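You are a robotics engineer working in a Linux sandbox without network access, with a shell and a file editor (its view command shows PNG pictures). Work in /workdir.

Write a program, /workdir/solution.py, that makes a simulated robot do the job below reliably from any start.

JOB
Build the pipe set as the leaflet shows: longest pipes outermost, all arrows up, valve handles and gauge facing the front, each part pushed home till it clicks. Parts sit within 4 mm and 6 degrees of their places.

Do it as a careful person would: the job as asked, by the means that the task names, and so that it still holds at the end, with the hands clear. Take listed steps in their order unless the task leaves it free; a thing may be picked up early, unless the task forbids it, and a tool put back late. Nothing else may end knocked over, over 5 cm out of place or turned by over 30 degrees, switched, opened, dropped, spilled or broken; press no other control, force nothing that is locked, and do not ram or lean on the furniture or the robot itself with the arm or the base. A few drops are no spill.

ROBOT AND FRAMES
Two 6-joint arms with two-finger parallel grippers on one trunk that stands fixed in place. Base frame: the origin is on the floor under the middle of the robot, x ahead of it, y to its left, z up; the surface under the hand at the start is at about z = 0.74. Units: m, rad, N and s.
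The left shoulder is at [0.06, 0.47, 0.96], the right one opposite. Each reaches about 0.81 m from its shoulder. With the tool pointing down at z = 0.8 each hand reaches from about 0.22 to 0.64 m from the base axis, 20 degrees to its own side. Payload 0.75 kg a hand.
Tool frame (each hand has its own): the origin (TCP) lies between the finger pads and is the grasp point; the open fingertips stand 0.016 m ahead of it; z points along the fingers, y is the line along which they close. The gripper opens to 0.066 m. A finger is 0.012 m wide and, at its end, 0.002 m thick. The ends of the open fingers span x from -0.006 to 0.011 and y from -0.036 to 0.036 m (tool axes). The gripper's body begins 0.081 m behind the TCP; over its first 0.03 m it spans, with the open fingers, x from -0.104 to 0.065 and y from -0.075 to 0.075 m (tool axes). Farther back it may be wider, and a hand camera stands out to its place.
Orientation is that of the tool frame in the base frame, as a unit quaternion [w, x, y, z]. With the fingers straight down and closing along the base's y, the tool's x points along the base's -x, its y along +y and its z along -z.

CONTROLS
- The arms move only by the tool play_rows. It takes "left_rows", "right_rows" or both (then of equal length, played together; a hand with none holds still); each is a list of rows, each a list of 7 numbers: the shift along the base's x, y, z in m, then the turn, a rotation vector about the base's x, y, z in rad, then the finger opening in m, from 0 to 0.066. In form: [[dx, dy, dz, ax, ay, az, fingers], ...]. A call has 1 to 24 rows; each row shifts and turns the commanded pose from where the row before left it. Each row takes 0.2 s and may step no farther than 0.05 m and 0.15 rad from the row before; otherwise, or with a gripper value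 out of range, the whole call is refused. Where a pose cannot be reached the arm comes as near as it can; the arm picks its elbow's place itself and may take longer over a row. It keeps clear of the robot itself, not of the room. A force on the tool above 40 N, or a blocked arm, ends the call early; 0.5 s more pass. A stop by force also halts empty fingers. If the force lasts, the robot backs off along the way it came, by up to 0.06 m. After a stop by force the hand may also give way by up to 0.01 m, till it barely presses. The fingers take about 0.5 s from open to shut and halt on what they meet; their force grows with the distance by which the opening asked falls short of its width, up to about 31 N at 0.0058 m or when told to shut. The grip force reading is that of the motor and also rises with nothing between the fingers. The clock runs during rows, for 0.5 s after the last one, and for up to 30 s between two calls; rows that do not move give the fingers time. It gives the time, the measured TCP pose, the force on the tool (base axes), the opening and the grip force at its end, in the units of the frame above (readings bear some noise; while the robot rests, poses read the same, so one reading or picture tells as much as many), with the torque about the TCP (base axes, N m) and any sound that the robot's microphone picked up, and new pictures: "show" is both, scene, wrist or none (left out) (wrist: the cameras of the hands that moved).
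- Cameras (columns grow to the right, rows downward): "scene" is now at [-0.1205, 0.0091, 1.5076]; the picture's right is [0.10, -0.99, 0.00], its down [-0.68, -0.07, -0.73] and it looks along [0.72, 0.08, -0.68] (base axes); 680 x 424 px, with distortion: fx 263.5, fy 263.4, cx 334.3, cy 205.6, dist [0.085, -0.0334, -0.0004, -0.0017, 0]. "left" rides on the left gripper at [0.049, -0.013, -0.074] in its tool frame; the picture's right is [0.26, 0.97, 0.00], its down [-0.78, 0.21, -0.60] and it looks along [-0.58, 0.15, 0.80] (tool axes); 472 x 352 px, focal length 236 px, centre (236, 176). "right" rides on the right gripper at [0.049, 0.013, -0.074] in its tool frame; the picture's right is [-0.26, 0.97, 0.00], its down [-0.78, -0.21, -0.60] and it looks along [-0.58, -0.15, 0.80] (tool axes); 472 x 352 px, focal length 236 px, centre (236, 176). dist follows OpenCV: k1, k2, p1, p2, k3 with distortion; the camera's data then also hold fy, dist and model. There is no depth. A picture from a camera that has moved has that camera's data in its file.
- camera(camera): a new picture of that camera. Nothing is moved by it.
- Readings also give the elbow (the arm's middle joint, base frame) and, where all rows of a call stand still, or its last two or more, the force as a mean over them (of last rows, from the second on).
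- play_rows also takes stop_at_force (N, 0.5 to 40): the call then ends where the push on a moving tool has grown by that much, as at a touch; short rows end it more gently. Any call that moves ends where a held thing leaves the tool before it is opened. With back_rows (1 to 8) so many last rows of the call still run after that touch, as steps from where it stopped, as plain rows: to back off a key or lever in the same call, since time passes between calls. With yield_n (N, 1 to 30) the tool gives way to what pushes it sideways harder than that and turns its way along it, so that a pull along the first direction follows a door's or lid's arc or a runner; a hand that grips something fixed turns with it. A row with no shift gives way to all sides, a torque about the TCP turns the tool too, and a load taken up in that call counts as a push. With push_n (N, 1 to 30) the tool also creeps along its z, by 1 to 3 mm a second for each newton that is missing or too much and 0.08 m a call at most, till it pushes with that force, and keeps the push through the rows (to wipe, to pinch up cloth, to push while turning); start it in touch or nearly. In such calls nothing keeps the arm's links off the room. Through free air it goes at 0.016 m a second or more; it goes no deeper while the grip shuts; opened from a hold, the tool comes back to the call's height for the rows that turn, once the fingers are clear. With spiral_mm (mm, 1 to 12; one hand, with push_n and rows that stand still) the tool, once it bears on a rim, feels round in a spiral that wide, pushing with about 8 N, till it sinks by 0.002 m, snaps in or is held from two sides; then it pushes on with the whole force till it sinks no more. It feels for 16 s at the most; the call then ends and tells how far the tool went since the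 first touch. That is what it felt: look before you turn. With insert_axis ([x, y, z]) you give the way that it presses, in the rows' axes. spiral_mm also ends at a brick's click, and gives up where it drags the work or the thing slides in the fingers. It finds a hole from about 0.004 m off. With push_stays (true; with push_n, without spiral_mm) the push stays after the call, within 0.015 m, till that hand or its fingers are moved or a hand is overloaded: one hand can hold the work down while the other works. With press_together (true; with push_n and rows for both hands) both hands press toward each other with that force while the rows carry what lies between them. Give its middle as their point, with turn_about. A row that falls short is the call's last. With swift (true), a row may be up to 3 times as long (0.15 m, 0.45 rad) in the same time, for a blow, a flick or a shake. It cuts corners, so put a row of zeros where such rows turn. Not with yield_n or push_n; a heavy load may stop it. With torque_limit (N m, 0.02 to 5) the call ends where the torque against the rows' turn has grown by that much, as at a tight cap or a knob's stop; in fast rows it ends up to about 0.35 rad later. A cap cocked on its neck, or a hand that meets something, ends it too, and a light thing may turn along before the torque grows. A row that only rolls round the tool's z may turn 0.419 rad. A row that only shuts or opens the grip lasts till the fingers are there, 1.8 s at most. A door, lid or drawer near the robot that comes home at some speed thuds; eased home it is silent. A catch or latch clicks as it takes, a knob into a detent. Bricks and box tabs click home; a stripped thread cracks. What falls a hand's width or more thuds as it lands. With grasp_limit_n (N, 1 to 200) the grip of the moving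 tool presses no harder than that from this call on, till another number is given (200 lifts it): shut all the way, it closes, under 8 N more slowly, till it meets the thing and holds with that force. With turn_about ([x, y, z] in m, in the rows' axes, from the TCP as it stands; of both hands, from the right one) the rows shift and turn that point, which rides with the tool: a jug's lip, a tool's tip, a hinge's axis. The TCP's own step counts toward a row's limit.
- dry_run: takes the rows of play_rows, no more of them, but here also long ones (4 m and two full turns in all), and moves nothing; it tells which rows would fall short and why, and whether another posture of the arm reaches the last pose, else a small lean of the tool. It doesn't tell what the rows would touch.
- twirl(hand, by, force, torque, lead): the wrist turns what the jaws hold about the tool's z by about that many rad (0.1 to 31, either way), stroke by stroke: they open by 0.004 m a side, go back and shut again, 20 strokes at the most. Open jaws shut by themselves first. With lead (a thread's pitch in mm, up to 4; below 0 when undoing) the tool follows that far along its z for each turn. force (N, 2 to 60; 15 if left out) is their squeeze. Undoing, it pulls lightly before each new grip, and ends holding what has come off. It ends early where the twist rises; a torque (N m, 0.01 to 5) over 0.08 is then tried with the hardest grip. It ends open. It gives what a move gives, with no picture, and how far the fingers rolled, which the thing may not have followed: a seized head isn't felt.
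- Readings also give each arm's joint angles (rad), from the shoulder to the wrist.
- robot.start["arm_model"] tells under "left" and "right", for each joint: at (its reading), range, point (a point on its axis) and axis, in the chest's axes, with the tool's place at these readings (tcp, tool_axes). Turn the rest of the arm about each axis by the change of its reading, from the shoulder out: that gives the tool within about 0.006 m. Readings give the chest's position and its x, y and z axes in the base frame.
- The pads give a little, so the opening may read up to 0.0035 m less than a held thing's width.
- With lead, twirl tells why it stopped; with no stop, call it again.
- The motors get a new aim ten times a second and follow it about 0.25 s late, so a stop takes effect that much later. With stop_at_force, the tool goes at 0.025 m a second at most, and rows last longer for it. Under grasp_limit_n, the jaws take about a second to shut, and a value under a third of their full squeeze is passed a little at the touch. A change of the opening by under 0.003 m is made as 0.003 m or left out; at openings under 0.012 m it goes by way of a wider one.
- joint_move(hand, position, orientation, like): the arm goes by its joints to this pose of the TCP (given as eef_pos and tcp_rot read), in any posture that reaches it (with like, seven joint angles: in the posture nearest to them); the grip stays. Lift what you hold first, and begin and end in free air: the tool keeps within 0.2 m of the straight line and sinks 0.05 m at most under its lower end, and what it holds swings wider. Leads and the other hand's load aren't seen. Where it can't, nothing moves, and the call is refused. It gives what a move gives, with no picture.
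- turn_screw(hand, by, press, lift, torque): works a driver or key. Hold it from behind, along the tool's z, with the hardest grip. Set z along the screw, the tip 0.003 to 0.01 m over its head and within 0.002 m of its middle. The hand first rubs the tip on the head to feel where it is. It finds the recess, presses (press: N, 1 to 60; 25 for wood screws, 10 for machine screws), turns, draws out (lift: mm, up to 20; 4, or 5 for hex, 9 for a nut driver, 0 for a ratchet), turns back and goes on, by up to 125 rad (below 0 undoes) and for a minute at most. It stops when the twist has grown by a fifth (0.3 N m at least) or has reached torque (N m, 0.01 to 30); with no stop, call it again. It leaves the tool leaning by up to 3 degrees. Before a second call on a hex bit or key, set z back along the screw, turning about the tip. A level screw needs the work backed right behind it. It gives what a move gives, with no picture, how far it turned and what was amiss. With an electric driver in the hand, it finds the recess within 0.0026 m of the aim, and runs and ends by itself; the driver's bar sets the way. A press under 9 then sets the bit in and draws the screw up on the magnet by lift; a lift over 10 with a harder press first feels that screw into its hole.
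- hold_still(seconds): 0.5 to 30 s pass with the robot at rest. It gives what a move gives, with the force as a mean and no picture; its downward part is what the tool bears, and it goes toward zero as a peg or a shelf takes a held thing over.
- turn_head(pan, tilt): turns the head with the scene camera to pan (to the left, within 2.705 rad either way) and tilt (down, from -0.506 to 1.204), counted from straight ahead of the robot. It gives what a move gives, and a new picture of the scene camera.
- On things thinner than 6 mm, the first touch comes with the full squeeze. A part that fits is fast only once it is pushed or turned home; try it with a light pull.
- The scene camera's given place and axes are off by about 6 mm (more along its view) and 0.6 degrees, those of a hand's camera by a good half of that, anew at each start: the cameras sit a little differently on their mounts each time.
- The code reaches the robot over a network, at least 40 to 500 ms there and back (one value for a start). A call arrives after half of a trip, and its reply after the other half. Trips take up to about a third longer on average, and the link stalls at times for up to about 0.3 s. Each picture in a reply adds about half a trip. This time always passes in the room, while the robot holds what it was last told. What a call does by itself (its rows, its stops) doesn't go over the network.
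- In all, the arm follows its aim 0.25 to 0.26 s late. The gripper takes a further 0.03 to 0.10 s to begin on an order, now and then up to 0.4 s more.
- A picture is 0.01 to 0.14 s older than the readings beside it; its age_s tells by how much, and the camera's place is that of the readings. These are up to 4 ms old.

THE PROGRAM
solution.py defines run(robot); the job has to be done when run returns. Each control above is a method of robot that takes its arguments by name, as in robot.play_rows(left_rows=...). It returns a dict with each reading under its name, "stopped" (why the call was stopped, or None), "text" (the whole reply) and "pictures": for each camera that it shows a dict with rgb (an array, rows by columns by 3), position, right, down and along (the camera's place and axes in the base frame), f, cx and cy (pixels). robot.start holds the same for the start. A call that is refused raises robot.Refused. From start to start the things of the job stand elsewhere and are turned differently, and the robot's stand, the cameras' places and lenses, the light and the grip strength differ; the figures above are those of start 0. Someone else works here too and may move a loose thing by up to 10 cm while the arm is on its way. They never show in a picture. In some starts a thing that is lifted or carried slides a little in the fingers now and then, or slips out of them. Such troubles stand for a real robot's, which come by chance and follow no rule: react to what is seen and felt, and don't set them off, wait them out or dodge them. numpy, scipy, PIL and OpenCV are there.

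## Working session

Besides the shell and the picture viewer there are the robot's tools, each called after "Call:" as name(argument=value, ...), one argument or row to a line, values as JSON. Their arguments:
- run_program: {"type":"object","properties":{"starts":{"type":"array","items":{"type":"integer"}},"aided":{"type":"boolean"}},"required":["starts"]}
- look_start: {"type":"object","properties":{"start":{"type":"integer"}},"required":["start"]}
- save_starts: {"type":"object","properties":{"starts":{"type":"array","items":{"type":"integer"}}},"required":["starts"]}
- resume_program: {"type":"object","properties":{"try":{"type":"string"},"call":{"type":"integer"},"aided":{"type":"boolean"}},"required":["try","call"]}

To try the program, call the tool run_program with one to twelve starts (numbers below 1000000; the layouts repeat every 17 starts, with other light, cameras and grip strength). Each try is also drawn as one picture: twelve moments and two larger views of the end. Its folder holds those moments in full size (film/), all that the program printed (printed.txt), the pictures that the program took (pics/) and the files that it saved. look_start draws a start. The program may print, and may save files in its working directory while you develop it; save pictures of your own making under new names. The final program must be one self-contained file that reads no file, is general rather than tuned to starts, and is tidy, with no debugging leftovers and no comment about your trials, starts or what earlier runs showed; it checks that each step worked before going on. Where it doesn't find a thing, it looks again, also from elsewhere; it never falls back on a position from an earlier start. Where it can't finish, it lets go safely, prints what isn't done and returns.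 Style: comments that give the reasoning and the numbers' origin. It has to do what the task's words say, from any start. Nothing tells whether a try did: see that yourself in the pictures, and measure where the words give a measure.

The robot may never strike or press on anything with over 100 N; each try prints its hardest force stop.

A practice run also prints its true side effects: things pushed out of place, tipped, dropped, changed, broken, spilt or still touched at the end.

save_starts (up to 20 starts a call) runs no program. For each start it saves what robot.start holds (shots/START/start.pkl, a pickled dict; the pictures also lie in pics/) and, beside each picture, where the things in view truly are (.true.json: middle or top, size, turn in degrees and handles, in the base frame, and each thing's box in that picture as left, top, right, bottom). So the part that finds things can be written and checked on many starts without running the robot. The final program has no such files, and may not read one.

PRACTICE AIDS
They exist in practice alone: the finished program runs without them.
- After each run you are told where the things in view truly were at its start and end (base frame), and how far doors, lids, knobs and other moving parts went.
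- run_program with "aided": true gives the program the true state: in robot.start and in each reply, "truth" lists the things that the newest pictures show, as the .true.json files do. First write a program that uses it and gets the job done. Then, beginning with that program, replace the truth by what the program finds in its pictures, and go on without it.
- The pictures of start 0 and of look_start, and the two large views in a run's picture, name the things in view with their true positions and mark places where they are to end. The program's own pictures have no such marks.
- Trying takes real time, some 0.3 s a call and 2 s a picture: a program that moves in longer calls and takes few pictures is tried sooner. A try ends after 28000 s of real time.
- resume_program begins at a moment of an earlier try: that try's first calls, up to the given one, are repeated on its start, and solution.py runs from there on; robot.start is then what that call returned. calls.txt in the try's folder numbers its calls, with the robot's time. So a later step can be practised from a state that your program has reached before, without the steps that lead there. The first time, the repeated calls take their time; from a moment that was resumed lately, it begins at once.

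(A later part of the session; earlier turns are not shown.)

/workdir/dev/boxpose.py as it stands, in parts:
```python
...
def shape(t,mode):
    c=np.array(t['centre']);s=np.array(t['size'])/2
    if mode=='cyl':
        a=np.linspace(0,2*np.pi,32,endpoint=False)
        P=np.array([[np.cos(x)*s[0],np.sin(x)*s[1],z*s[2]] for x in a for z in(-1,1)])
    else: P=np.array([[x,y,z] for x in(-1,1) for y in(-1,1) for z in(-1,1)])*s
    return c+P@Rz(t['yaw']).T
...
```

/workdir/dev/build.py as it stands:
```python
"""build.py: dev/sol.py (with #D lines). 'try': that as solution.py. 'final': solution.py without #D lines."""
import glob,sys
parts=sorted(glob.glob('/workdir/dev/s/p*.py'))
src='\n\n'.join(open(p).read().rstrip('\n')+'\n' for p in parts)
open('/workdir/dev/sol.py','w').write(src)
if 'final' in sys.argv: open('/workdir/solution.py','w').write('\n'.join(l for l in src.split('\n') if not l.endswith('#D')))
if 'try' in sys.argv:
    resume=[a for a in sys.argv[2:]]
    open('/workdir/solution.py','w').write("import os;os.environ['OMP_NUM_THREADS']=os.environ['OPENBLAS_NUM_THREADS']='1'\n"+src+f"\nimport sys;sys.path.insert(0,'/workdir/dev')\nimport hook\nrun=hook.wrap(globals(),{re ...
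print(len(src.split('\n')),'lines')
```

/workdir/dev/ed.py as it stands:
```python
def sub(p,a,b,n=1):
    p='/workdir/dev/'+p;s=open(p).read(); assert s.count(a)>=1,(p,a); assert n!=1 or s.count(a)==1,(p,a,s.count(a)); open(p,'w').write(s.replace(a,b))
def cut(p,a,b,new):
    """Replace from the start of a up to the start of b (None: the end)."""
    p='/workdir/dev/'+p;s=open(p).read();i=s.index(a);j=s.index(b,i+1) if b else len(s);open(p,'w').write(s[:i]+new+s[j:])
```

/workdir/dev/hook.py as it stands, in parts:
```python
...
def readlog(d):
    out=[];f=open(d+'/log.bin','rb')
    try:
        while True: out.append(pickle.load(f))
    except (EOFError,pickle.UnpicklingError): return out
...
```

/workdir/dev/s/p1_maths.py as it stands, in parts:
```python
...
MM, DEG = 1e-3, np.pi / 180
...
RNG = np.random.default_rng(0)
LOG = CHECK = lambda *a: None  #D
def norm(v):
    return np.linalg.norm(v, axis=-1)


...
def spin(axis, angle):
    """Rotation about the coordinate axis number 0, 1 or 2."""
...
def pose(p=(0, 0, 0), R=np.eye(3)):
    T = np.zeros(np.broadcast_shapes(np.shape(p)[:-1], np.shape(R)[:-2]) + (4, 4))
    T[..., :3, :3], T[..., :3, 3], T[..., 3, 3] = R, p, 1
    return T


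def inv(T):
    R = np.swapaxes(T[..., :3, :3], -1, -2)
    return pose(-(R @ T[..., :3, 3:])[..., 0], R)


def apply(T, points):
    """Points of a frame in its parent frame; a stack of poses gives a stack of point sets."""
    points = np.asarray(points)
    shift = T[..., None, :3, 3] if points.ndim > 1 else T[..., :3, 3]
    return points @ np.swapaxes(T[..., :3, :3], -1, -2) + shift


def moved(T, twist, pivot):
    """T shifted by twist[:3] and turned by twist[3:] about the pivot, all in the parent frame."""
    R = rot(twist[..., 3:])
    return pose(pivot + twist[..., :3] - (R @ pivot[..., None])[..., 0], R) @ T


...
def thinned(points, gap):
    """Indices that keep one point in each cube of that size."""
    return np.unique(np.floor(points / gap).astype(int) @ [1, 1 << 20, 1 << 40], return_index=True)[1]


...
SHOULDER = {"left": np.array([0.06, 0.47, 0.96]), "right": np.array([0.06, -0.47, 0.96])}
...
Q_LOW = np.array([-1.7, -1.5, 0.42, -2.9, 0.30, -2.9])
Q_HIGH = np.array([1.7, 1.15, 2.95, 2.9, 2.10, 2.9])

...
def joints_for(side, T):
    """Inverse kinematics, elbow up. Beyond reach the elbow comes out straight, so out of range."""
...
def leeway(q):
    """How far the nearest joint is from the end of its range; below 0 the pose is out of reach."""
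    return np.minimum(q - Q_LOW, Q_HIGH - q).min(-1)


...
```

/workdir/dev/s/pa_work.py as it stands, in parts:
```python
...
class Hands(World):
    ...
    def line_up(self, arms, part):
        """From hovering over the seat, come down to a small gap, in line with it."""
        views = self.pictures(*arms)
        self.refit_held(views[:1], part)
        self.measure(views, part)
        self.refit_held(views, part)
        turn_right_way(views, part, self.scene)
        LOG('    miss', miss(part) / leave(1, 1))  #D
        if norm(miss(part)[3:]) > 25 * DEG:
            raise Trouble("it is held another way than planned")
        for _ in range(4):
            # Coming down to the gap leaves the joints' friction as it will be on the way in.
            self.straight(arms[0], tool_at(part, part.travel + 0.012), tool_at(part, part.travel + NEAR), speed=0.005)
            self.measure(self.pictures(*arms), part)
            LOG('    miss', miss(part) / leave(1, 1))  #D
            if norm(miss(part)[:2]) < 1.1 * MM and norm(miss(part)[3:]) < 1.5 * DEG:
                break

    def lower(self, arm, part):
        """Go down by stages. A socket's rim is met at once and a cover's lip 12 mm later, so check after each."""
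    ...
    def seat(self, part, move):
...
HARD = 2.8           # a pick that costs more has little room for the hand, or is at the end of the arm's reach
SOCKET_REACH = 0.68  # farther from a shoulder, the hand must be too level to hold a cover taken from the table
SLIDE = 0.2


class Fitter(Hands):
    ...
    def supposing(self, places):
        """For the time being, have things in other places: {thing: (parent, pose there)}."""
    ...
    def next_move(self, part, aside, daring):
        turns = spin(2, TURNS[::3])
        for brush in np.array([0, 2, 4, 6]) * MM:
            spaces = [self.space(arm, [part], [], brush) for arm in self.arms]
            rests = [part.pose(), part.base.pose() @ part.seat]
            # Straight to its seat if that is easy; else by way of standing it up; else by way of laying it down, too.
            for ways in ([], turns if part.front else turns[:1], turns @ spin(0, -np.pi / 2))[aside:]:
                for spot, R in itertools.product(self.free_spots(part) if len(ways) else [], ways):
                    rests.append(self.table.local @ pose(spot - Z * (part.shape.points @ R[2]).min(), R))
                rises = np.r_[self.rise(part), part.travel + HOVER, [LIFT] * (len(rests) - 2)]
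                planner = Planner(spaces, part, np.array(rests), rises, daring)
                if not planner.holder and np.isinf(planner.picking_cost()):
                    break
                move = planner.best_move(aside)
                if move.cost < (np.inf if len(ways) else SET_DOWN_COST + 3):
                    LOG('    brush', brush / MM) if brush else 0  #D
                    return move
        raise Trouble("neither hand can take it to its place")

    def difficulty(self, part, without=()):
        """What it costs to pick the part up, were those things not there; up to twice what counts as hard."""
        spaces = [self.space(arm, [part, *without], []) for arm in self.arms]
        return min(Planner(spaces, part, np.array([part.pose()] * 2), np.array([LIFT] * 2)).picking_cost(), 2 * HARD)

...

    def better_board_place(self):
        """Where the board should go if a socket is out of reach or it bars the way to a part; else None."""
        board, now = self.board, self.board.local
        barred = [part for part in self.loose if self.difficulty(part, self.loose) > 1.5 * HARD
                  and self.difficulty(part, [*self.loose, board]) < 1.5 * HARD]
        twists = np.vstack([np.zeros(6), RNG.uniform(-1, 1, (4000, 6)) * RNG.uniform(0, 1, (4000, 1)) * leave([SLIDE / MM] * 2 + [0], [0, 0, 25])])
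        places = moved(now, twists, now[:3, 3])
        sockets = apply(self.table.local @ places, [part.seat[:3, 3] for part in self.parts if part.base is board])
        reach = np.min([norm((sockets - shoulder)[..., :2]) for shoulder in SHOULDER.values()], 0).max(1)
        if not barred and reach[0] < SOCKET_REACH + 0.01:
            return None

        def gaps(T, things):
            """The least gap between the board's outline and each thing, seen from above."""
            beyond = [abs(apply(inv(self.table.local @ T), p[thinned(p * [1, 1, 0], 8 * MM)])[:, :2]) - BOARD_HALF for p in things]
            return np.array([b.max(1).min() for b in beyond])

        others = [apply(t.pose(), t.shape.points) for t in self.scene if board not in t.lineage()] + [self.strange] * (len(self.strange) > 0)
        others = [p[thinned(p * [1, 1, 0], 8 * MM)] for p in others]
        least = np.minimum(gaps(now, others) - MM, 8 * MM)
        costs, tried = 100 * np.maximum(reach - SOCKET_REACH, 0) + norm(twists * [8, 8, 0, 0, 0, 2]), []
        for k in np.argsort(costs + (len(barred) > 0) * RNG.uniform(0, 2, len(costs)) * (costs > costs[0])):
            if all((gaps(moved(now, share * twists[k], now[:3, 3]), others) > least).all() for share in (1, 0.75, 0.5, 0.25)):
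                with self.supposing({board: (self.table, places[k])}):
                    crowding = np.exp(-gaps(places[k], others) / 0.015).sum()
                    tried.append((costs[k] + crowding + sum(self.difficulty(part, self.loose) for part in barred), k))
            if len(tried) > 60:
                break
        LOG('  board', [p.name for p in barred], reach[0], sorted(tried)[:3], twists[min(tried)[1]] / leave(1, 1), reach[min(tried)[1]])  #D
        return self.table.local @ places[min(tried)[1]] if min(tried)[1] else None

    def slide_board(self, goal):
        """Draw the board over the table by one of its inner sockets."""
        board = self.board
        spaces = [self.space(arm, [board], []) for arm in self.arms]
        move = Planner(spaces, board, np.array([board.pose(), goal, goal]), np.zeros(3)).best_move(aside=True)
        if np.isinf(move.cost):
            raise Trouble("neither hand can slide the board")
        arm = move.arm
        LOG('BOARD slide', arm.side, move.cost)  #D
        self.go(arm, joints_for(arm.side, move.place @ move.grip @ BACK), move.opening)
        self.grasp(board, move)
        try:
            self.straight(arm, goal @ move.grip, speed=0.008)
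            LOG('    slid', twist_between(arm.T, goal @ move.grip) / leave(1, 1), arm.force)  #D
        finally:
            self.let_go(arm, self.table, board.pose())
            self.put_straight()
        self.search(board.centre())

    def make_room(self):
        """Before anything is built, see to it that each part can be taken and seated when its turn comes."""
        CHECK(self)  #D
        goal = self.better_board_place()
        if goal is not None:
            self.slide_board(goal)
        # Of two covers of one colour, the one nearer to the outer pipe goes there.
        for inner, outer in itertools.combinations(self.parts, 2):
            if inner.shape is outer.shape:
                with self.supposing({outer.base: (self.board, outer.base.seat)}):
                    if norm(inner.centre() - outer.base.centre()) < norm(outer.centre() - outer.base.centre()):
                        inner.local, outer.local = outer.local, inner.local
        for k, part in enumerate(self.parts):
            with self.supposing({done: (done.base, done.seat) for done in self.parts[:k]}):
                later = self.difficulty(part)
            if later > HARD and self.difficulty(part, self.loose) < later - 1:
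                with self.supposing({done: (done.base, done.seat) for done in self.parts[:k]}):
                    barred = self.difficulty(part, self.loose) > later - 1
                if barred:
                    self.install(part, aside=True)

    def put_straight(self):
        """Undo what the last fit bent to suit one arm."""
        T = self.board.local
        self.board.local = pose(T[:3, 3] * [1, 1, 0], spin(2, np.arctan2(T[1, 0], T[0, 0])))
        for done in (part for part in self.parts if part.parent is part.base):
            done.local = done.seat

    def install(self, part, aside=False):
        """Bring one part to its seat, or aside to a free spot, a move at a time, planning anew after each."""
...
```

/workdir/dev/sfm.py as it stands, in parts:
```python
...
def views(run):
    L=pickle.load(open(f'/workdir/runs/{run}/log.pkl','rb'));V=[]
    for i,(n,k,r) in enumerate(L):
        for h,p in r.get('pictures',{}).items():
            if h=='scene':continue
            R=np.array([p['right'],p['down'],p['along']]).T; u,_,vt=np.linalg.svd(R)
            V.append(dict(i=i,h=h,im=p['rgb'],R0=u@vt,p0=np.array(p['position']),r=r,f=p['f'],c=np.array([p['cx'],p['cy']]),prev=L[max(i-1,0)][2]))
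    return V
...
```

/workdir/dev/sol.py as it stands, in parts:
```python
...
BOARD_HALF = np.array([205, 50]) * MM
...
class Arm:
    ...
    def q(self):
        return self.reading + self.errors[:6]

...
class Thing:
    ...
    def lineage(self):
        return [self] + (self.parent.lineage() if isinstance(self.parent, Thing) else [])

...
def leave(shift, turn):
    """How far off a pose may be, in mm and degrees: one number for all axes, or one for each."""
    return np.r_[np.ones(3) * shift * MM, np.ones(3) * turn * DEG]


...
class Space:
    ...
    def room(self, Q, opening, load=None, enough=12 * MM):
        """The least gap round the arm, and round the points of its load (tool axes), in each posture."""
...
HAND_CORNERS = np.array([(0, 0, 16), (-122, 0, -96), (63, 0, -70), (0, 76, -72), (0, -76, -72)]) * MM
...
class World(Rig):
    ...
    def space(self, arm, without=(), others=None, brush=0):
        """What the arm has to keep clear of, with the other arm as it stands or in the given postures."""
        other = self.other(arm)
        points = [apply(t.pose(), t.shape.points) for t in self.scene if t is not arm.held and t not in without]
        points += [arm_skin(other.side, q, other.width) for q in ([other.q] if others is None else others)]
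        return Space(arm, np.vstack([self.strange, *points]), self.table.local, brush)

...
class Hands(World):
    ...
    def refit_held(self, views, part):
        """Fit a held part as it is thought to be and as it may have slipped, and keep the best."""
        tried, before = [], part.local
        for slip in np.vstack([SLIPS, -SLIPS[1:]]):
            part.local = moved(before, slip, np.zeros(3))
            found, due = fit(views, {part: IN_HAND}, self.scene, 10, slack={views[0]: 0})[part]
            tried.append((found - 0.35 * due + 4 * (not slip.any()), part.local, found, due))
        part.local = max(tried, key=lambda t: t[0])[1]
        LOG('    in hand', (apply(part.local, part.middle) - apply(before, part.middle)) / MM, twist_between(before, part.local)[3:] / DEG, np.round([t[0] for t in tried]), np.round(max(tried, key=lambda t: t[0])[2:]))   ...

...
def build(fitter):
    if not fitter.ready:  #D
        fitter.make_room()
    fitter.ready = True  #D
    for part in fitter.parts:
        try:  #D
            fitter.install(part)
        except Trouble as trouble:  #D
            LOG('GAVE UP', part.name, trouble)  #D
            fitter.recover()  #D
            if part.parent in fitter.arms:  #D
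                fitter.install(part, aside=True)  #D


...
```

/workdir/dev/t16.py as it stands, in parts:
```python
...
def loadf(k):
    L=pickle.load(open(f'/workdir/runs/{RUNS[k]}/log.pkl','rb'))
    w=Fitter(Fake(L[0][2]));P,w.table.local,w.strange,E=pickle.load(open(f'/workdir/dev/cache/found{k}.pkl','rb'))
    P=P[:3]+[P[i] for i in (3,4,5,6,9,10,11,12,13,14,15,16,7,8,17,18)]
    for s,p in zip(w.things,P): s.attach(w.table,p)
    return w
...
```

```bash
    L=pickle.load(open(f'/workdir/runs/{RUNS[k]}/log.pkl','rb'))
    w=Fitter(Fake(L[0][2]));P,w.table.local,w.strange,E=pickle.load(open(f'/workdir/dev/cache/found{k}.pkl','rb'))
    P=P[:3]+[P[i] for i in (3,4,5,6,9,10,11,12,13,14,15,16,7,8,17,18)]
    for s,p in zip(w.things,P): s.attach(w.table,p)
    return w
def fake(w,full):
    def install(p,aside=False):
        t=time.process_time();s=''
        nb=not aside and w.in_the_way(p)
        if nb: install(nb,True)
        try:
          for _ in range(8):
            m=w.next_move(p,aside,0);arm=m.arm;T=m.place@m.grip;op=m.opening
            q=joints_for(arm.side,T);sp=w.space(arm,[p],[]);g=apply(m.grip,[.003,0,.004])*1000
            s+=f" | {m.cost:.1f} {arm.side[0]} {m.kind} th{np.degrees(np.arctan2(-T[2,0],-T[2,2])):.0f} lw{leeway(q):.2f} rm{sp.room(q[None],op)[0]*1000:.0f}"+(f" h{g[2]:.0f}" if m.kind in('pick','take over') else '')
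            for a in w.arms: a.held=None
            if m.kind in('pick','take over'):
                arm.reading=q-arm.errors[:6];p.attach(arm,m.place);arm.held=p;arm.release=op;arm.width=m.width-.002
            else:
                p.attach(w.table,m.place)
                if m.kind=='seat' or aside: break
        except Trouble as e: s+=' FAIL '+str(e)
        for a in w.arms: a.held=None
        if not aside: p.parent=p.base;p.local=p.seat
        if full or aside or s.count('|')>4 or 'FAIL' in s or 'take' in s or 'rm-' in s or time.process_time()-t>15: print(f'  {"ASIDE "*aside}{p.name[-26:]:26s} {time.process_time()-t:.1f}s',s,flush=True)
    w.install=install;w.slide_board=lambda g:w.board.attach(w.table,g)
if __name__=='__main__':
  G=None;sol.LOG=lambda *a:print(*[round(x,2) if isinstance(x,float) else x for x in a]);np.set_printoptions(precision=1)
  for k in map(int,sys.argv[1:]):
    w=loadf(k);print('start',k,flush=True);fake(w,len(sys.argv)==2)
    if G:
        for p,g in zip(w.parts,G): p.__dict__['grips']=g
    else:
        t=time.process_time();G=[p.grips for p in w.parts];print([g.T.shape[:2] for g in G],time.process_time()-t)
    t=time.process_time();w.make_room();print('  room',round(time.process_time()-t))
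    for p in w.parts: w.install(p)
    print('  cpu',round(time.process_time()-t))
E
export OMP_NUM_THREADS=1 OPENBLAS_NUM_THREADS=1
(timeout 560 python3 t16.py 13 8 3 1 > /tmp/a.txt 2>&1 &) ; timeout 560 python3 t16.py 9 10 2 4 > /tmp/b.txt 2>&1; sleep 5; cat /tmp/a.txt /tmp/b.txt | cut -c1-330
```

```text
2276 lines
start 13
[(272, 24), (237, 24), (325, 24), (324, 24), (96, 24), (96, 24), (96, 24), (96, 24), (1486, 1), (1486, 1), (120, 24), (1433, 1), (237, 24), (271, 24), (236, 24), (3126, 1)] 3.0095203670000004
  board [] 0.83 [(np.float64(1.3402236714463758), np.int64(937)), (np.float64(1.3685740021779567), np.int64(1502)), (np.float64(1.394769236311394), np.int64(2285))] [-110.8 -105.6    0.     0.     0.    -0.1] 0.68
  room 13
  red taped copper pipe      6.7s  | 5.9 l pick th45 lw0.62 rm12 h87 | 5.2 r take over th-77 lw0.69 rm12 h49 | 1.2 r seat th-60 lw0.40 rm12
  blue taped copper pipe     17.6s  | 5.2 l pick th45 lw0.50 rm12 h48 | 5.0 l set down th45 lw0.55 rm12 | 0.8 r pick th30 lw0.31 rm12 h59 | 0.3 r seat th30 lw0.57 rm12
  long copper pipe           3.0s  | 6.5 l pick th60 lw0.41 rm12 h51 | 6.0 r take over th-23 lw0.51 rm12 h106 | 1.2 r seat th-45 lw0.32 rm12
  long plastic pipe          8.4s  | 6.1 l pick th75 lw0.30 rm12 h64 | 5.2 r take over th-63 lw0.69 rm12 h95 | 0.7 r seat th-15 lw0.80 rm12
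    brush 4.0
    brush 4.0
  red taped plastic pipe     5.5s  | 5.9 l pick th44 lw0.55 rm12 h75 | 5.3 r take over th-58 lw0.59 rm12 h48 | 1.3 r seat th-90 lw0.38 rm12
  cpu 81
start 8
  board ['collet cover on the long copper pipe'] 0.63 [(np.float64(6.417760654662639), np.int64(544)), (np.float64(6.456145596246337), np.int64(1287)), (np.float64(6.460770891305115), np.int64(2608))] [-11.9 -17.2  -0.   -0.    0.    6.3] 0.61
  room 13
  er on the long copper pipe 0.3s  FAIL neither hand can take it to its place
  red service valve          1.2s  | 5.4 r pick th44 lw0.40 rm10 h63 | 4.6 l take over th16 lw0.49 rm12 h18 | 0.6 l seat th90 lw0.29 rm12
  test link                  2.5s  | 6.2 r pick th-15 lw0.51 rm10 h38 | 4.6 l take over th-50 lw0.44 rm12 h38 | 1.0 l seat th0 lw0.26 rm11
  cpu 51
start 3
  ASIDE r on the long plastic pipe 0.2s  | 4.4 l pick th46 lw0.09 rm3 h13 | 1.2 l set down th45 lw0.46 rm3
  room 13
  ASIDE test link                  9.3s  FAIL neither hand can take it to its place
    brush 2.0
  red service valve          1.3s  | 6.5 r pick th-0 lw0.50 rm9 h58 | 5.4 l take over th-98 lw0.47 rm12 h18 | 1.4 l seat th105 lw0.09 rm12
  blue service valve         2.3s  | 7.2 r pick th48 lw0.24 rm4 h61 | 5.4 l take over th2 lw0.62 rm12 h18 | 1.1 l seat th90 lw0.15 rm12
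  test link                  2.9s  | 5.2 r pick th0 lw0.48 rm12 h38 | 3.8 l take over th2 lw0.67 rm12 h38 | 0.2 l seat th45 lw0.52 rm12
  cpu 64
start 1
start 9
[(272, 24), (237, 24), (325, 24), (324, 24), (96, 24), (96, 24), (96, 24), (96, 24), (1486, 1), (1486, 1), (120, 24), (1433, 1), (237, 24), (271, 24), (236, 24), (3126, 1)] 3.038482
  board [] 0.76 [(np.float64(0.9999205387174488), np.int64(1359)), (np.float64(1.0361044662212895), np.int64(2691)), (np.float64(1.0381275740904496), np.int64(1164))] [-96.5   5.9  -0.   -0.    0.   -8.7] 0.67
  room 13
  red service valve          2.3s  | 5.9 r pick th31 lw0.52 rm8 h35 | 4.4 l take over th-66 lw0.51 rm12 h58 | 0.5 l seat th30 lw0.32 rm12
  gauge                      5.9s  | 10.7 r pick th-25 lw0.60 rm7 h15 | 8.6 l take over th17 lw0.65 rm12 h43 | 1.6 l seat th-60 lw0.21 rm12
  test link                  3.0s  | 6.1 r pick th15 lw0.26 rm4 h40 | 4.4 l take over th-85 lw0.49 rm12 h38 | 0.2 l seat th45 lw0.40 rm12
  cpu 61
start 10
  room 13
   the red taped copper pipe 0.2s  FAIL neither hand can take it to its place
  blanking plug              2.6s  | 8.4 l pick th22 lw0.28 rm3 h18 | 6.2 r take over th-64 lw0.56 rm12 h45 | 1.4 r seat th-60 lw0.26 rm12
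  test link                  2.8s  | 6.2 r pick th15 lw0.30 rm11 h38 | 4.8 l take over th78 lw0.47 rm12 h38 | 0.9 l seat th-0 lw0.28 rm11
  cpu 46
start 2
  board ['collet cover on the long copper pipe'] 0.6 [(np.float64(2.684975263800667), np.int64(499)), (np.float64(2.717121814605421), np.int64(1882)), (np.float64(2.7253634082184712), np.int64(3681))] [-2.1 -2.6  0.  -0.   0.  -0. ] 0.6
  ASIDE er on the long copper pipe 0.3s  | 3.6 l pick th32 lw0.17 rm4 h14 | 1.2 l set down th30 lw0.53 rm4
  ASIDE blanking plug              1.1s  | 2.8 l pick th34 lw0.29 rm5 h35 | 1.1 l set down th30 lw0.55 rm4
  room 18
  test link                  3.1s  | 6.4 r pick th30 lw0.41 rm10 h38 | 5.2 l take over th48 lw0.45 rm12 h40 | 0.7 l seat th16 lw0.44 rm10
  cpu 59
start 4
  room 13
  long copper pipe           6.8s  | 5.9 l pick th45 lw0.59 rm12 h106 | 5.2 r take over th-77 lw0.56 rm12 h62 | 1.2 r seat th-60 lw0.36 rm12
    brush 2.0
  red service valve          3.6s  | 6.8 r pick th56 lw0.37 rm3 h10 | 5.4 l take over th59 lw0.64 rm12 h58 | 1.5 l seat th-60 lw0.20 rm12
  blue service valve         2.4s  | 5.2 r pick th45 lw0.43 rm12 h58 | 4.9 l take over th32 lw0.51 rm12 h18 | 0.8 l seat th90 lw0.21 rm12
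  gauge                      2.9s  | 5.8 r pick th45 lw0.52 rm12 h84 | 5.6 l take over th27 lw0.52 rm12 h18 | 0.4 l seat th60 lw0.45 rm12
  cpu 52
```

```bash
cd /workdir/dev && cat /tmp/a.txt | tail -5 | cut -c1-300; cat > t23.py <<'E'
from t16 import *
for k,i in ((10,4),(8,6),(3,5)):
    w=loadf(k);p=w.parts[i];T0=p.pose();print(k,(T0[:3,3]*1000).round(),T0[:3,2], (p.local[:3,3]*1000).round(),w.table.local[:3,2])
    g=p.fine_grips
    for a in w.arms:
        T=(T0@g.T).reshape(-1,4,4);q=joints_for(a.side,T);lw=leeway(q);low=apply(T,HAND_CORNERS)[...,2].min(-1)
        ok=(lw>.0)&(low>.73);print(a.side,ok.sum(),lw[low>.73].max())
        wd,op=np.repeat([g.width,g.opening],g.T.shape[1],1)
        if ok.any():
            r1=w.space(a,[p],[]).room(q[ok],op[ok]);r2=w.space(a,[p,w.board],[]).room(q[ok],op[ok])
            th=np.degrees(np.arctan2(-T[ok,2,0],-T[ok,2,2]))
            for j in np.argsort(-(r1+r2+lw[ok]*.02))[:5]: print('   ',round(th[j]),q[ok][j].round(2),round(r1[j]*1000,1),round(r2[j]*1000,1))
E
python3 t23.py
```

```text
  red service valve          1.3s  | 6.5 r pick th-0 lw0.50 rm9 h58 | 5.4 l take over th-98 lw0.47 rm12 h18 | 1.4 l seat th105 lw0.09 rm12
  blue service valve         2.3s  | 7.2 r pick th48 lw0.24 rm4 h61 | 5.4 l take over th2 lw0.62 rm12 h18 | 1.1 l seat th90 lw0.15 rm12
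  test link                  2.9s  | 5.2 r pick th0 lw0.48 rm12 h38 | 3.8 l take over th2 lw0.67 rm12 h38 | 0.2 l seat th45 lw0.52 rm12
  cpu 64
start 1
10 [603. -39. 739.] [-0.035 -0.007  0.999] [603. -39.   1.] [ 0.005 -0.001  1.   ]
left 0 -0.09488046861688404
right 84 0.07225990136287475
    35 [ 0.69  1.12  0.83 -0.11  0.58  0.16] 4.1 5.7
    35 [ 0.67  1.14  0.82 -0.02  0.58  0.01] 3.2 3.2
    40 [ 0.57  1.15  0.84  0.6   0.62 -0.98] 3.1 3.1
    46 [ 0.55  1.13  0.92  0.88  0.55 -1.28] 2.9 2.9
    35 [ 0.64  1.13  0.81  0.19  0.61 -0.36] -1.0 5.5
8 [583.  42. 736.] [-0.031 -0.008  0.999] [583.  42.   1.] [0.004 0.002 1.   ]
left 169 0.11564670711025493
    28 [-0.66  1.14  0.76 -0.14  0.77  0.35] -0.1 5.6
    28 [-0.66  1.15  0.76 -0.11  0.76  0.28] -1.2 3.0
    34 [-0.66  1.06  0.96 -0.17  0.54  0.33] -7.2 5.3
    28 [-0.68  1.13  0.79 -0.05  0.74  0.15] -6.6 3.6
    33 [-0.61  1.11  0.86 -0.4   0.68  0.77] -9.1 5.3
right 0 -0.050947612026891465
3 [613.  66. 741.] [-0.029  0.006  1.   ] [613.  66.   0.] [-0.001 -0.001  1.   ]
left 135 0.09874413488202638
    35 [-0.64  1.08  0.91  0.06  0.55 -0.08] 5.2 5.2
    40 [-0.54  1.09  0.94 -0.61  0.56  0.95] 4.7 4.7
    46 [-0.5   1.09  0.99 -0.91  0.55  1.32] 4.4 4.4
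    34 [-0.59  1.1   0.88 -0.25  0.6   0.44] 2.5 5.0
    35 [-0.62  1.09  0.91 -0.05  0.55  0.11] 3.1 3.1
right 0 -0.20981773777917812
```

```bash
cd /workdir/dev && python3 - <<'E'
import hook
L=hook.readlog('../runs/017_start0')
m=L[0][3]['arm_model']
for s in m:
    if isinstance(m[s],dict):
        for k,v in m[s].items():
            if isinstance(v,list) and isinstance(v[0],dict): print(s,[j['range'] for j in v])
E
cat /tmp/a.txt | tail -3
```

```text
  room 12
  ASIDE gauge                      1.0s  | 0.5 r pick th31 lw0.52 rm12 h84 | 0.3 r set down th30 lw0.67 rm12
  blue service valve         3.6s  | 5.9 r pick th27 lw0.48 rm4 h16 | 4.2 l take over th-55 lw0.82 rm12 h58 | 0.3 l seat th30 lw0.50 rm12
```

```bash
cd /workdir/dev && python3 - <<'E'
import hook
L=hook.readlog('../runs/017_start0')
print(str(L[0][3]['arm_model'])[:2400])
E
cat /tmp/a.txt | tail -3
```

```text
{'left': {'at': [0.89186, 0.22462, 0.0, 1.45368, 0.00017, 1.48493, 0.88802], 'range': [[-3.05433, 3.05433], [-1.81514, 1.22173], [0.0, 0.0], [0.03491, 3.10669], [-3.05433, 3.05433], [-1.8326, 2.19911], [-3.05433, 3.05433]], 'point': [[0.06, 0.47, -0.048], [0.06, 0.47, 0.0], [0.06, 0.47, 0.0], [0.1384, 0.3728, 0.2792], [0.2633, 0.2181, 0.2577], [0.3257, 0.1407, 0.247], [0.3243, 0.1425, 0.1423]], 'axis': [[0.0, 0.0, -1.0], [0.7782, 0.628, 0.0], [0.0, 0.0, 0.0], [0.7782, 0.628, 0.0], [-0.6244, 0.7737, 0.1073], [0.7782, 0.628, -0.0002], [0.0138, -0.0168, 0.9998]], 'slides': [False, False, False, False, False, False, False], 'tcp': [0.3231, 0.1441, 0.0473], 'tool_axes': [[-0.9999, 0.0028, 0.013], [0.0031, 0.9999, 0.0168], [-0.013, 0.0168, -0.9998]]}, 'right': {'at': [0.70389, 0.11292, 0.0, 1.50814, 0.00105, 1.54165, 0.69586], 'range': [[-3.05433, 3.05433], [-1.81514, 1.22173], [0.0, 0.0], [0.03491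, 3.10669], [-3.05433, 3.05433], [-1.8326, 2.19911], [-3.05433, 3.05433]], 'point': [[0.06, -0.47, -0.0481], [0.06, -0.47, 0.0], [0.06, -0.47, 0.0], [0.1309, -0.4098, 0.2914], [0.2831, -0.2805, 0.2813], [0.3593, -0.2159, 0.2763], [0.3575, -0.2173, 0.1716]], 'axis': [[0.0, 0.0, 1.0], [-0.6472, 0.7623, 0.0], [0.0, 0.0, 0.0], [-0.6472, 0.7623, 0.0], [0.7613, 0.6464, -0.0502], [-0.6472, 0.7623, 0.001], [-0.0167, -0.0129, -0.9998]], 'slides': [False, False, False, False, False, False, False], 'tcp': [0.356, -0.2185, 0.0766], 'tool_axes': [[-0.9998, -0.0071, 0.016], [-0.0073, 0.9999, -0.0127], [-0.0159, -0.0129, -0.9998]]}}
  room 12
  ASIDE gauge                      1.0s  | 0.5 r pick th31 lw0.52 rm12 h84 | 0.3 r set down th30 lw0.67 rm12
  blue service valve         3.6s  | 5.9 r pick th27 lw0.48 rm4 h16 | 4.2 l take over th-55 lw0.82 rm12 h58 | 0.3 l seat th30 lw0.50 rm12
```

```bash
cd /workdir/dev && python3 - <<'E'
from ed import *
sub('s/p1_maths.py','Q_HIGH = np.array([1.7, 1.15,','Q_HIGH = np.array([1.7, 1.23,')
sub('s/pa_work.py','turns @ spin(0, -np.pi / 2))[aside:]','turns @ spin(0, np.resize([-1, 1], 8) * np.pi / 2))[aside:]')
cut('s/pa_work.py','    def better_board_place(self):','    def slide_board','''    def better_board_place(self):
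        """Where the board should go if a socket is out of reach or it bars the way to a part.

        Gives that pose, or None if it may stay, and the loose parts that are in its way.
        """
        board, now = self.board, self.board.pose()
        barred = [part for part in self.loose if self.difficulty(part, self.loose) > 1.8 * HARD
                  and self.difficulty(part, [*self.loose, board]) < 1.8 * HARD]
        twists = np.vstack([np.zeros(6), RNG.uniform(-1, 1, (4000, 6)) * RNG.uniform(0, 1, (4000, 1)) * SLIDE])
        places = moved(now, twists, now[:3, 3])
        sockets = apply(places, [part.seat[:3, 3] for part in self.parts if part.base is board])
        reach = np.min([norm((sockets - shoulder)[..., :2]) for shoulder in SHOULDER.values()], 0).max(1)
        if not barred and reach[0] < SOCKET_REACH + 0.01:
            return None, []
        others = {t: apply(t.pose(), t.shape.points) for t in self.scene if board not in t.lineage()} | {None: self.strange}
        outlines = [p[thinned(p * [1, 1, 0], 8 * MM)] for p in others.values()]

        def gaps(twist):
            """The gap between the board, moved by that much, and each other thing, seen from above."""
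            back = inv(moved(now, twist, now[:3, 3]))
            return np.array([(abs(apply(back, p)[:, :2]) - BOARD_HALF).max(1).min(initial=1) for p in outlines])

        least, tried = np.minimum(gaps(twists[0]) - MM, 8 * MM), []
        costs = 100 * np.maximum(reach - SOCKET_REACH, 0) + norm(twists * [8, 8, 0, 0, 0, 2])
        for k in np.argsort(costs + bool(barred) * RNG.uniform(0, 3, len(costs)) * (costs > costs[0])):
            sweep = np.array([gaps(share * twists[k]) for share in (0.25, 0.5, 0.75, 1)])
            struck = (sweep < least).any(0)
            in_way = list(itertools.compress(others, struck))
            if set(in_way) <= set(self.loose) - set(barred):
                with self.supposing({board: (None, places[k])}):
                    picks = sum(self.difficulty(part, self.loose) for part in barred)
                tried.append((costs[k] + picks + np.exp(-sweep[-1, ~struck] / 0.015).sum() + len(in_way), k, in_way))
            if len(tried) > 80:
                break
        _, k, in_way = min(tried)
        LOG('  board', [p.name for p in barred], reach[0], np.array([t[0] for t in sorted(tried)[:4]]), twists[k] / leave(1, 1), reach[k], [p.name for p in in_way])  #D
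        return places[k] if k else None, in_way

''')
sub('s/pa_work.py','SLIDE = 0.2\n','SLIDE = leave([200, 200, 0], [0, 0, 25])\n')
cut('s/pa_work.py','        goal = self.better_board_place()','        # Of two covers','''        for _ in range(4):
            goal, in_way = self.better_board_place()
            if goal is None:
                break
            for part in in_way:
                self.install(part, aside=True)
            if not in_way:
                self.slide_board(goal)
''')
cut('s/pa_work.py','''            with self.supposing({done: (done.base''','    def put_straight','''            with self.supposing({done: (done.base, done.seat) for done in self.parts[:k]}):
                later = self.difficulty(part, self.loose)
            if later > HARD and self.difficulty(part, self.loose) < later - 0.5:
                self.install(part, aside=True)

''')
E
python3 build.py
export OMP_NUM_THREADS=1 OPENBLAS_NUM_THREADS=1
(timeout 560 python3 t16.py 8 3 7 12 > /tmp/a.txt 2>&1 &) ; timeout 560 python3 t16.py 10 2 15 1 > /tmp/b.txt 2>&1; sleep 25; cat /tmp/a.txt /tmp/b.txt | grep -v "^\[" | cut -c1-260
```

```text
2285 lines
start 8
  board ['collet cover on the long copper pipe'] 0.63 [3.7 3.7 3.7 3.8] [ -6.4 -14.1  -0.    0.   -0.    3.3] 0.62 []
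  ASIDE er on the long copper pipe 0.3s  | 4.3 l pick th45 lw0.08 rm3 h13 | 1.2 l set down th45 lw0.51 rm3
  room 26
  red service valve          1.3s  | 5.5 r pick th44 lw0.40 rm10 h63 | 4.7 l take over th48 lw0.72 rm12 h18 | 0.6 l seat th90 lw0.29 rm12
  test link                  2.8s  | 6.0 r pick th-15 lw0.51 rm10 h38 | 4.4 l take over th-29 lw0.47 rm12 h38 | 0.8 l seat th0 lw0.39 rm11
  cpu 62
start 3
  ASIDE r on the long plastic pipe 0.4s  | 4.1 l pick th32 lw0.10 rm4 h14 | 1.2 l set down th30 lw0.53 rm4
  room 16
  ASIDE test link                  0.8s  | 3.0 r pick th0 lw0.43 rm6 h38 | 0.6 r set down th0 lw0.54 rm12
  red service valve          1.4s  | 5.2 r pick th45 lw0.31 rm8 h13 | 4.1 l take over th-46 lw0.68 rm12 h58 | 0.3 l seat th30 lw0.55 rm12
  blue service valve         1.8s  | 6.9 r pick th48 lw0.24 rm4 h61 | 5.1 l take over th57 lw0.49 rm12 h18 | 0.8 l seat th90 lw0.23 rm12
  test link                  3.2s  | 5.7 r pick th0 lw0.54 rm12 h38 | 4.4 l take over th-56 lw0.64 rm12 h38 | 0.7 l seat th-0 lw0.50 rm11
  cpu 60
start 7
  room 17
  red service valve          1.2s  | 5.4 r pick th45 lw0.50 rm10 h63 | 4.7 l take over th50 lw0.57 rm12 h18 | 0.7 l seat th90 lw0.27 rm12
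  blanking plug              8.5s  | 11.1 l pick th-17 lw0.29 rm3 h24 | 7.7 r take over th-91 lw0.60 rm12 h38 | 2.9 r seat th90 lw0.15 rm9
  test link                  2.6s  | 6.6 r pick th15 lw0.44 rm6 h36 | 4.9 l take over th-60 lw0.47 rm12 h40 | 0.7 l seat th14 lw0.45 rm10
  cpu 63
start 12
  room 17
  red service valve          1.5s  | 6.3 r pick th-4 lw0.52 rm8 h36 | 4.5 l take over th-8 lw0.75 rm12 h58 | 0.3 l seat th30 lw0.57 rm12
  check valve                4.5s  | 4.9 r pick th30 lw0.54 rm12 h64 | 4.5 l take over th76 lw0.51 rm12 h18 | 0.5 l seat th90 lw0.38 rm12
  test link                  2.8s  | 5.2 r pick th0 lw0.55 rm11 h38 | 3.8 l take over th-6 lw0.54 rm12 h38 | 0.2 l seat th45 lw0.54 rm12
  cpu 57
start 10
  board ['collet cover on the red taped copper pipe'] 0.6 [3.4 3.4 3.4 3.4] [-10.4   1.6   0.    0.    0.   -3.4] 0.59 []
  room 25
  blanking plug              2.8s  | 7.8 l pick th7 lw0.30 rm4 h16 | 5.7 r take over th-84 lw0.57 rm12 h42 | 1.5 r seat th-75 lw0.28 rm11
  test link                  2.9s  | 6.0 r pick th15 lw0.30 rm11 h38 | 4.6 l take over th82 lw0.53 rm12 h38 | 0.7 l seat th-0 lw0.45 rm11
  cpu 63
start 2
  ASIDE blanking plug              2.0s  | 2.7 l pick th34 lw0.37 rm5 h35 | 1.1 l set down th30 lw0.60 rm4
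  room 20
  test link                  3.4s  | 5.8 r pick th15 lw0.48 rm11 h38 | 4.4 l take over th62 lw0.67 rm12 h38 | 0.6 l seat th0 lw0.63 rm12
  cpu 73
start 15
  room 17
  test link                  2.9s  | 5.2 r pick th-0 lw0.41 rm11 h38 | 3.8 l take over th-69 lw0.47 rm12 h38 | 0.1 l seat th45 lw0.70 rm12
  cpu 69
start 1
  room 15
  ASIDE gauge                      0.9s  | 0.5 r pick th31 lw0.52 rm12 h84 | 0.3 r set down th30 lw0.67 rm12
  blue service valve         3.3s  | 5.8 r pick th27 lw0.48 rm4 h16 | 4.2 l take over th-25 lw0.49 rm12 h58 | 0.4 l seat th30 lw0.40 rm12
  test link                  2.9s  | 5.1 r pick th0 lw0.56 rm11 h38 | 4.0 l take over th3 lw0.64 rm12 h38 | 0.3 l seat th45 lw0.36 rm12
  cpu 72
```

```bash
cd /workdir/dev && python3 - <<'E'
from ed import *
sub('s/pa_work.py','self.scene, 10, slack={views[0]: 0})[part]','self.scene, 10, slack=dict.fromkeys(views, 0))[part]')
sub('s/pb_job.py','''        except Trouble as trouble:  #D
            LOG('GAVE UP', part.name, trouble)  #D
''','''        except Exception as trouble:  #D
            LOG('GAVE UP', part.name, trouble, '' if isinstance(trouble, Trouble) else __import__('traceback').format_exc())  #D
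''')
E
python3 build.py try && python3 -m pyflakes sol.py 2>/dev/null | head
```

```text
2285 lines
```

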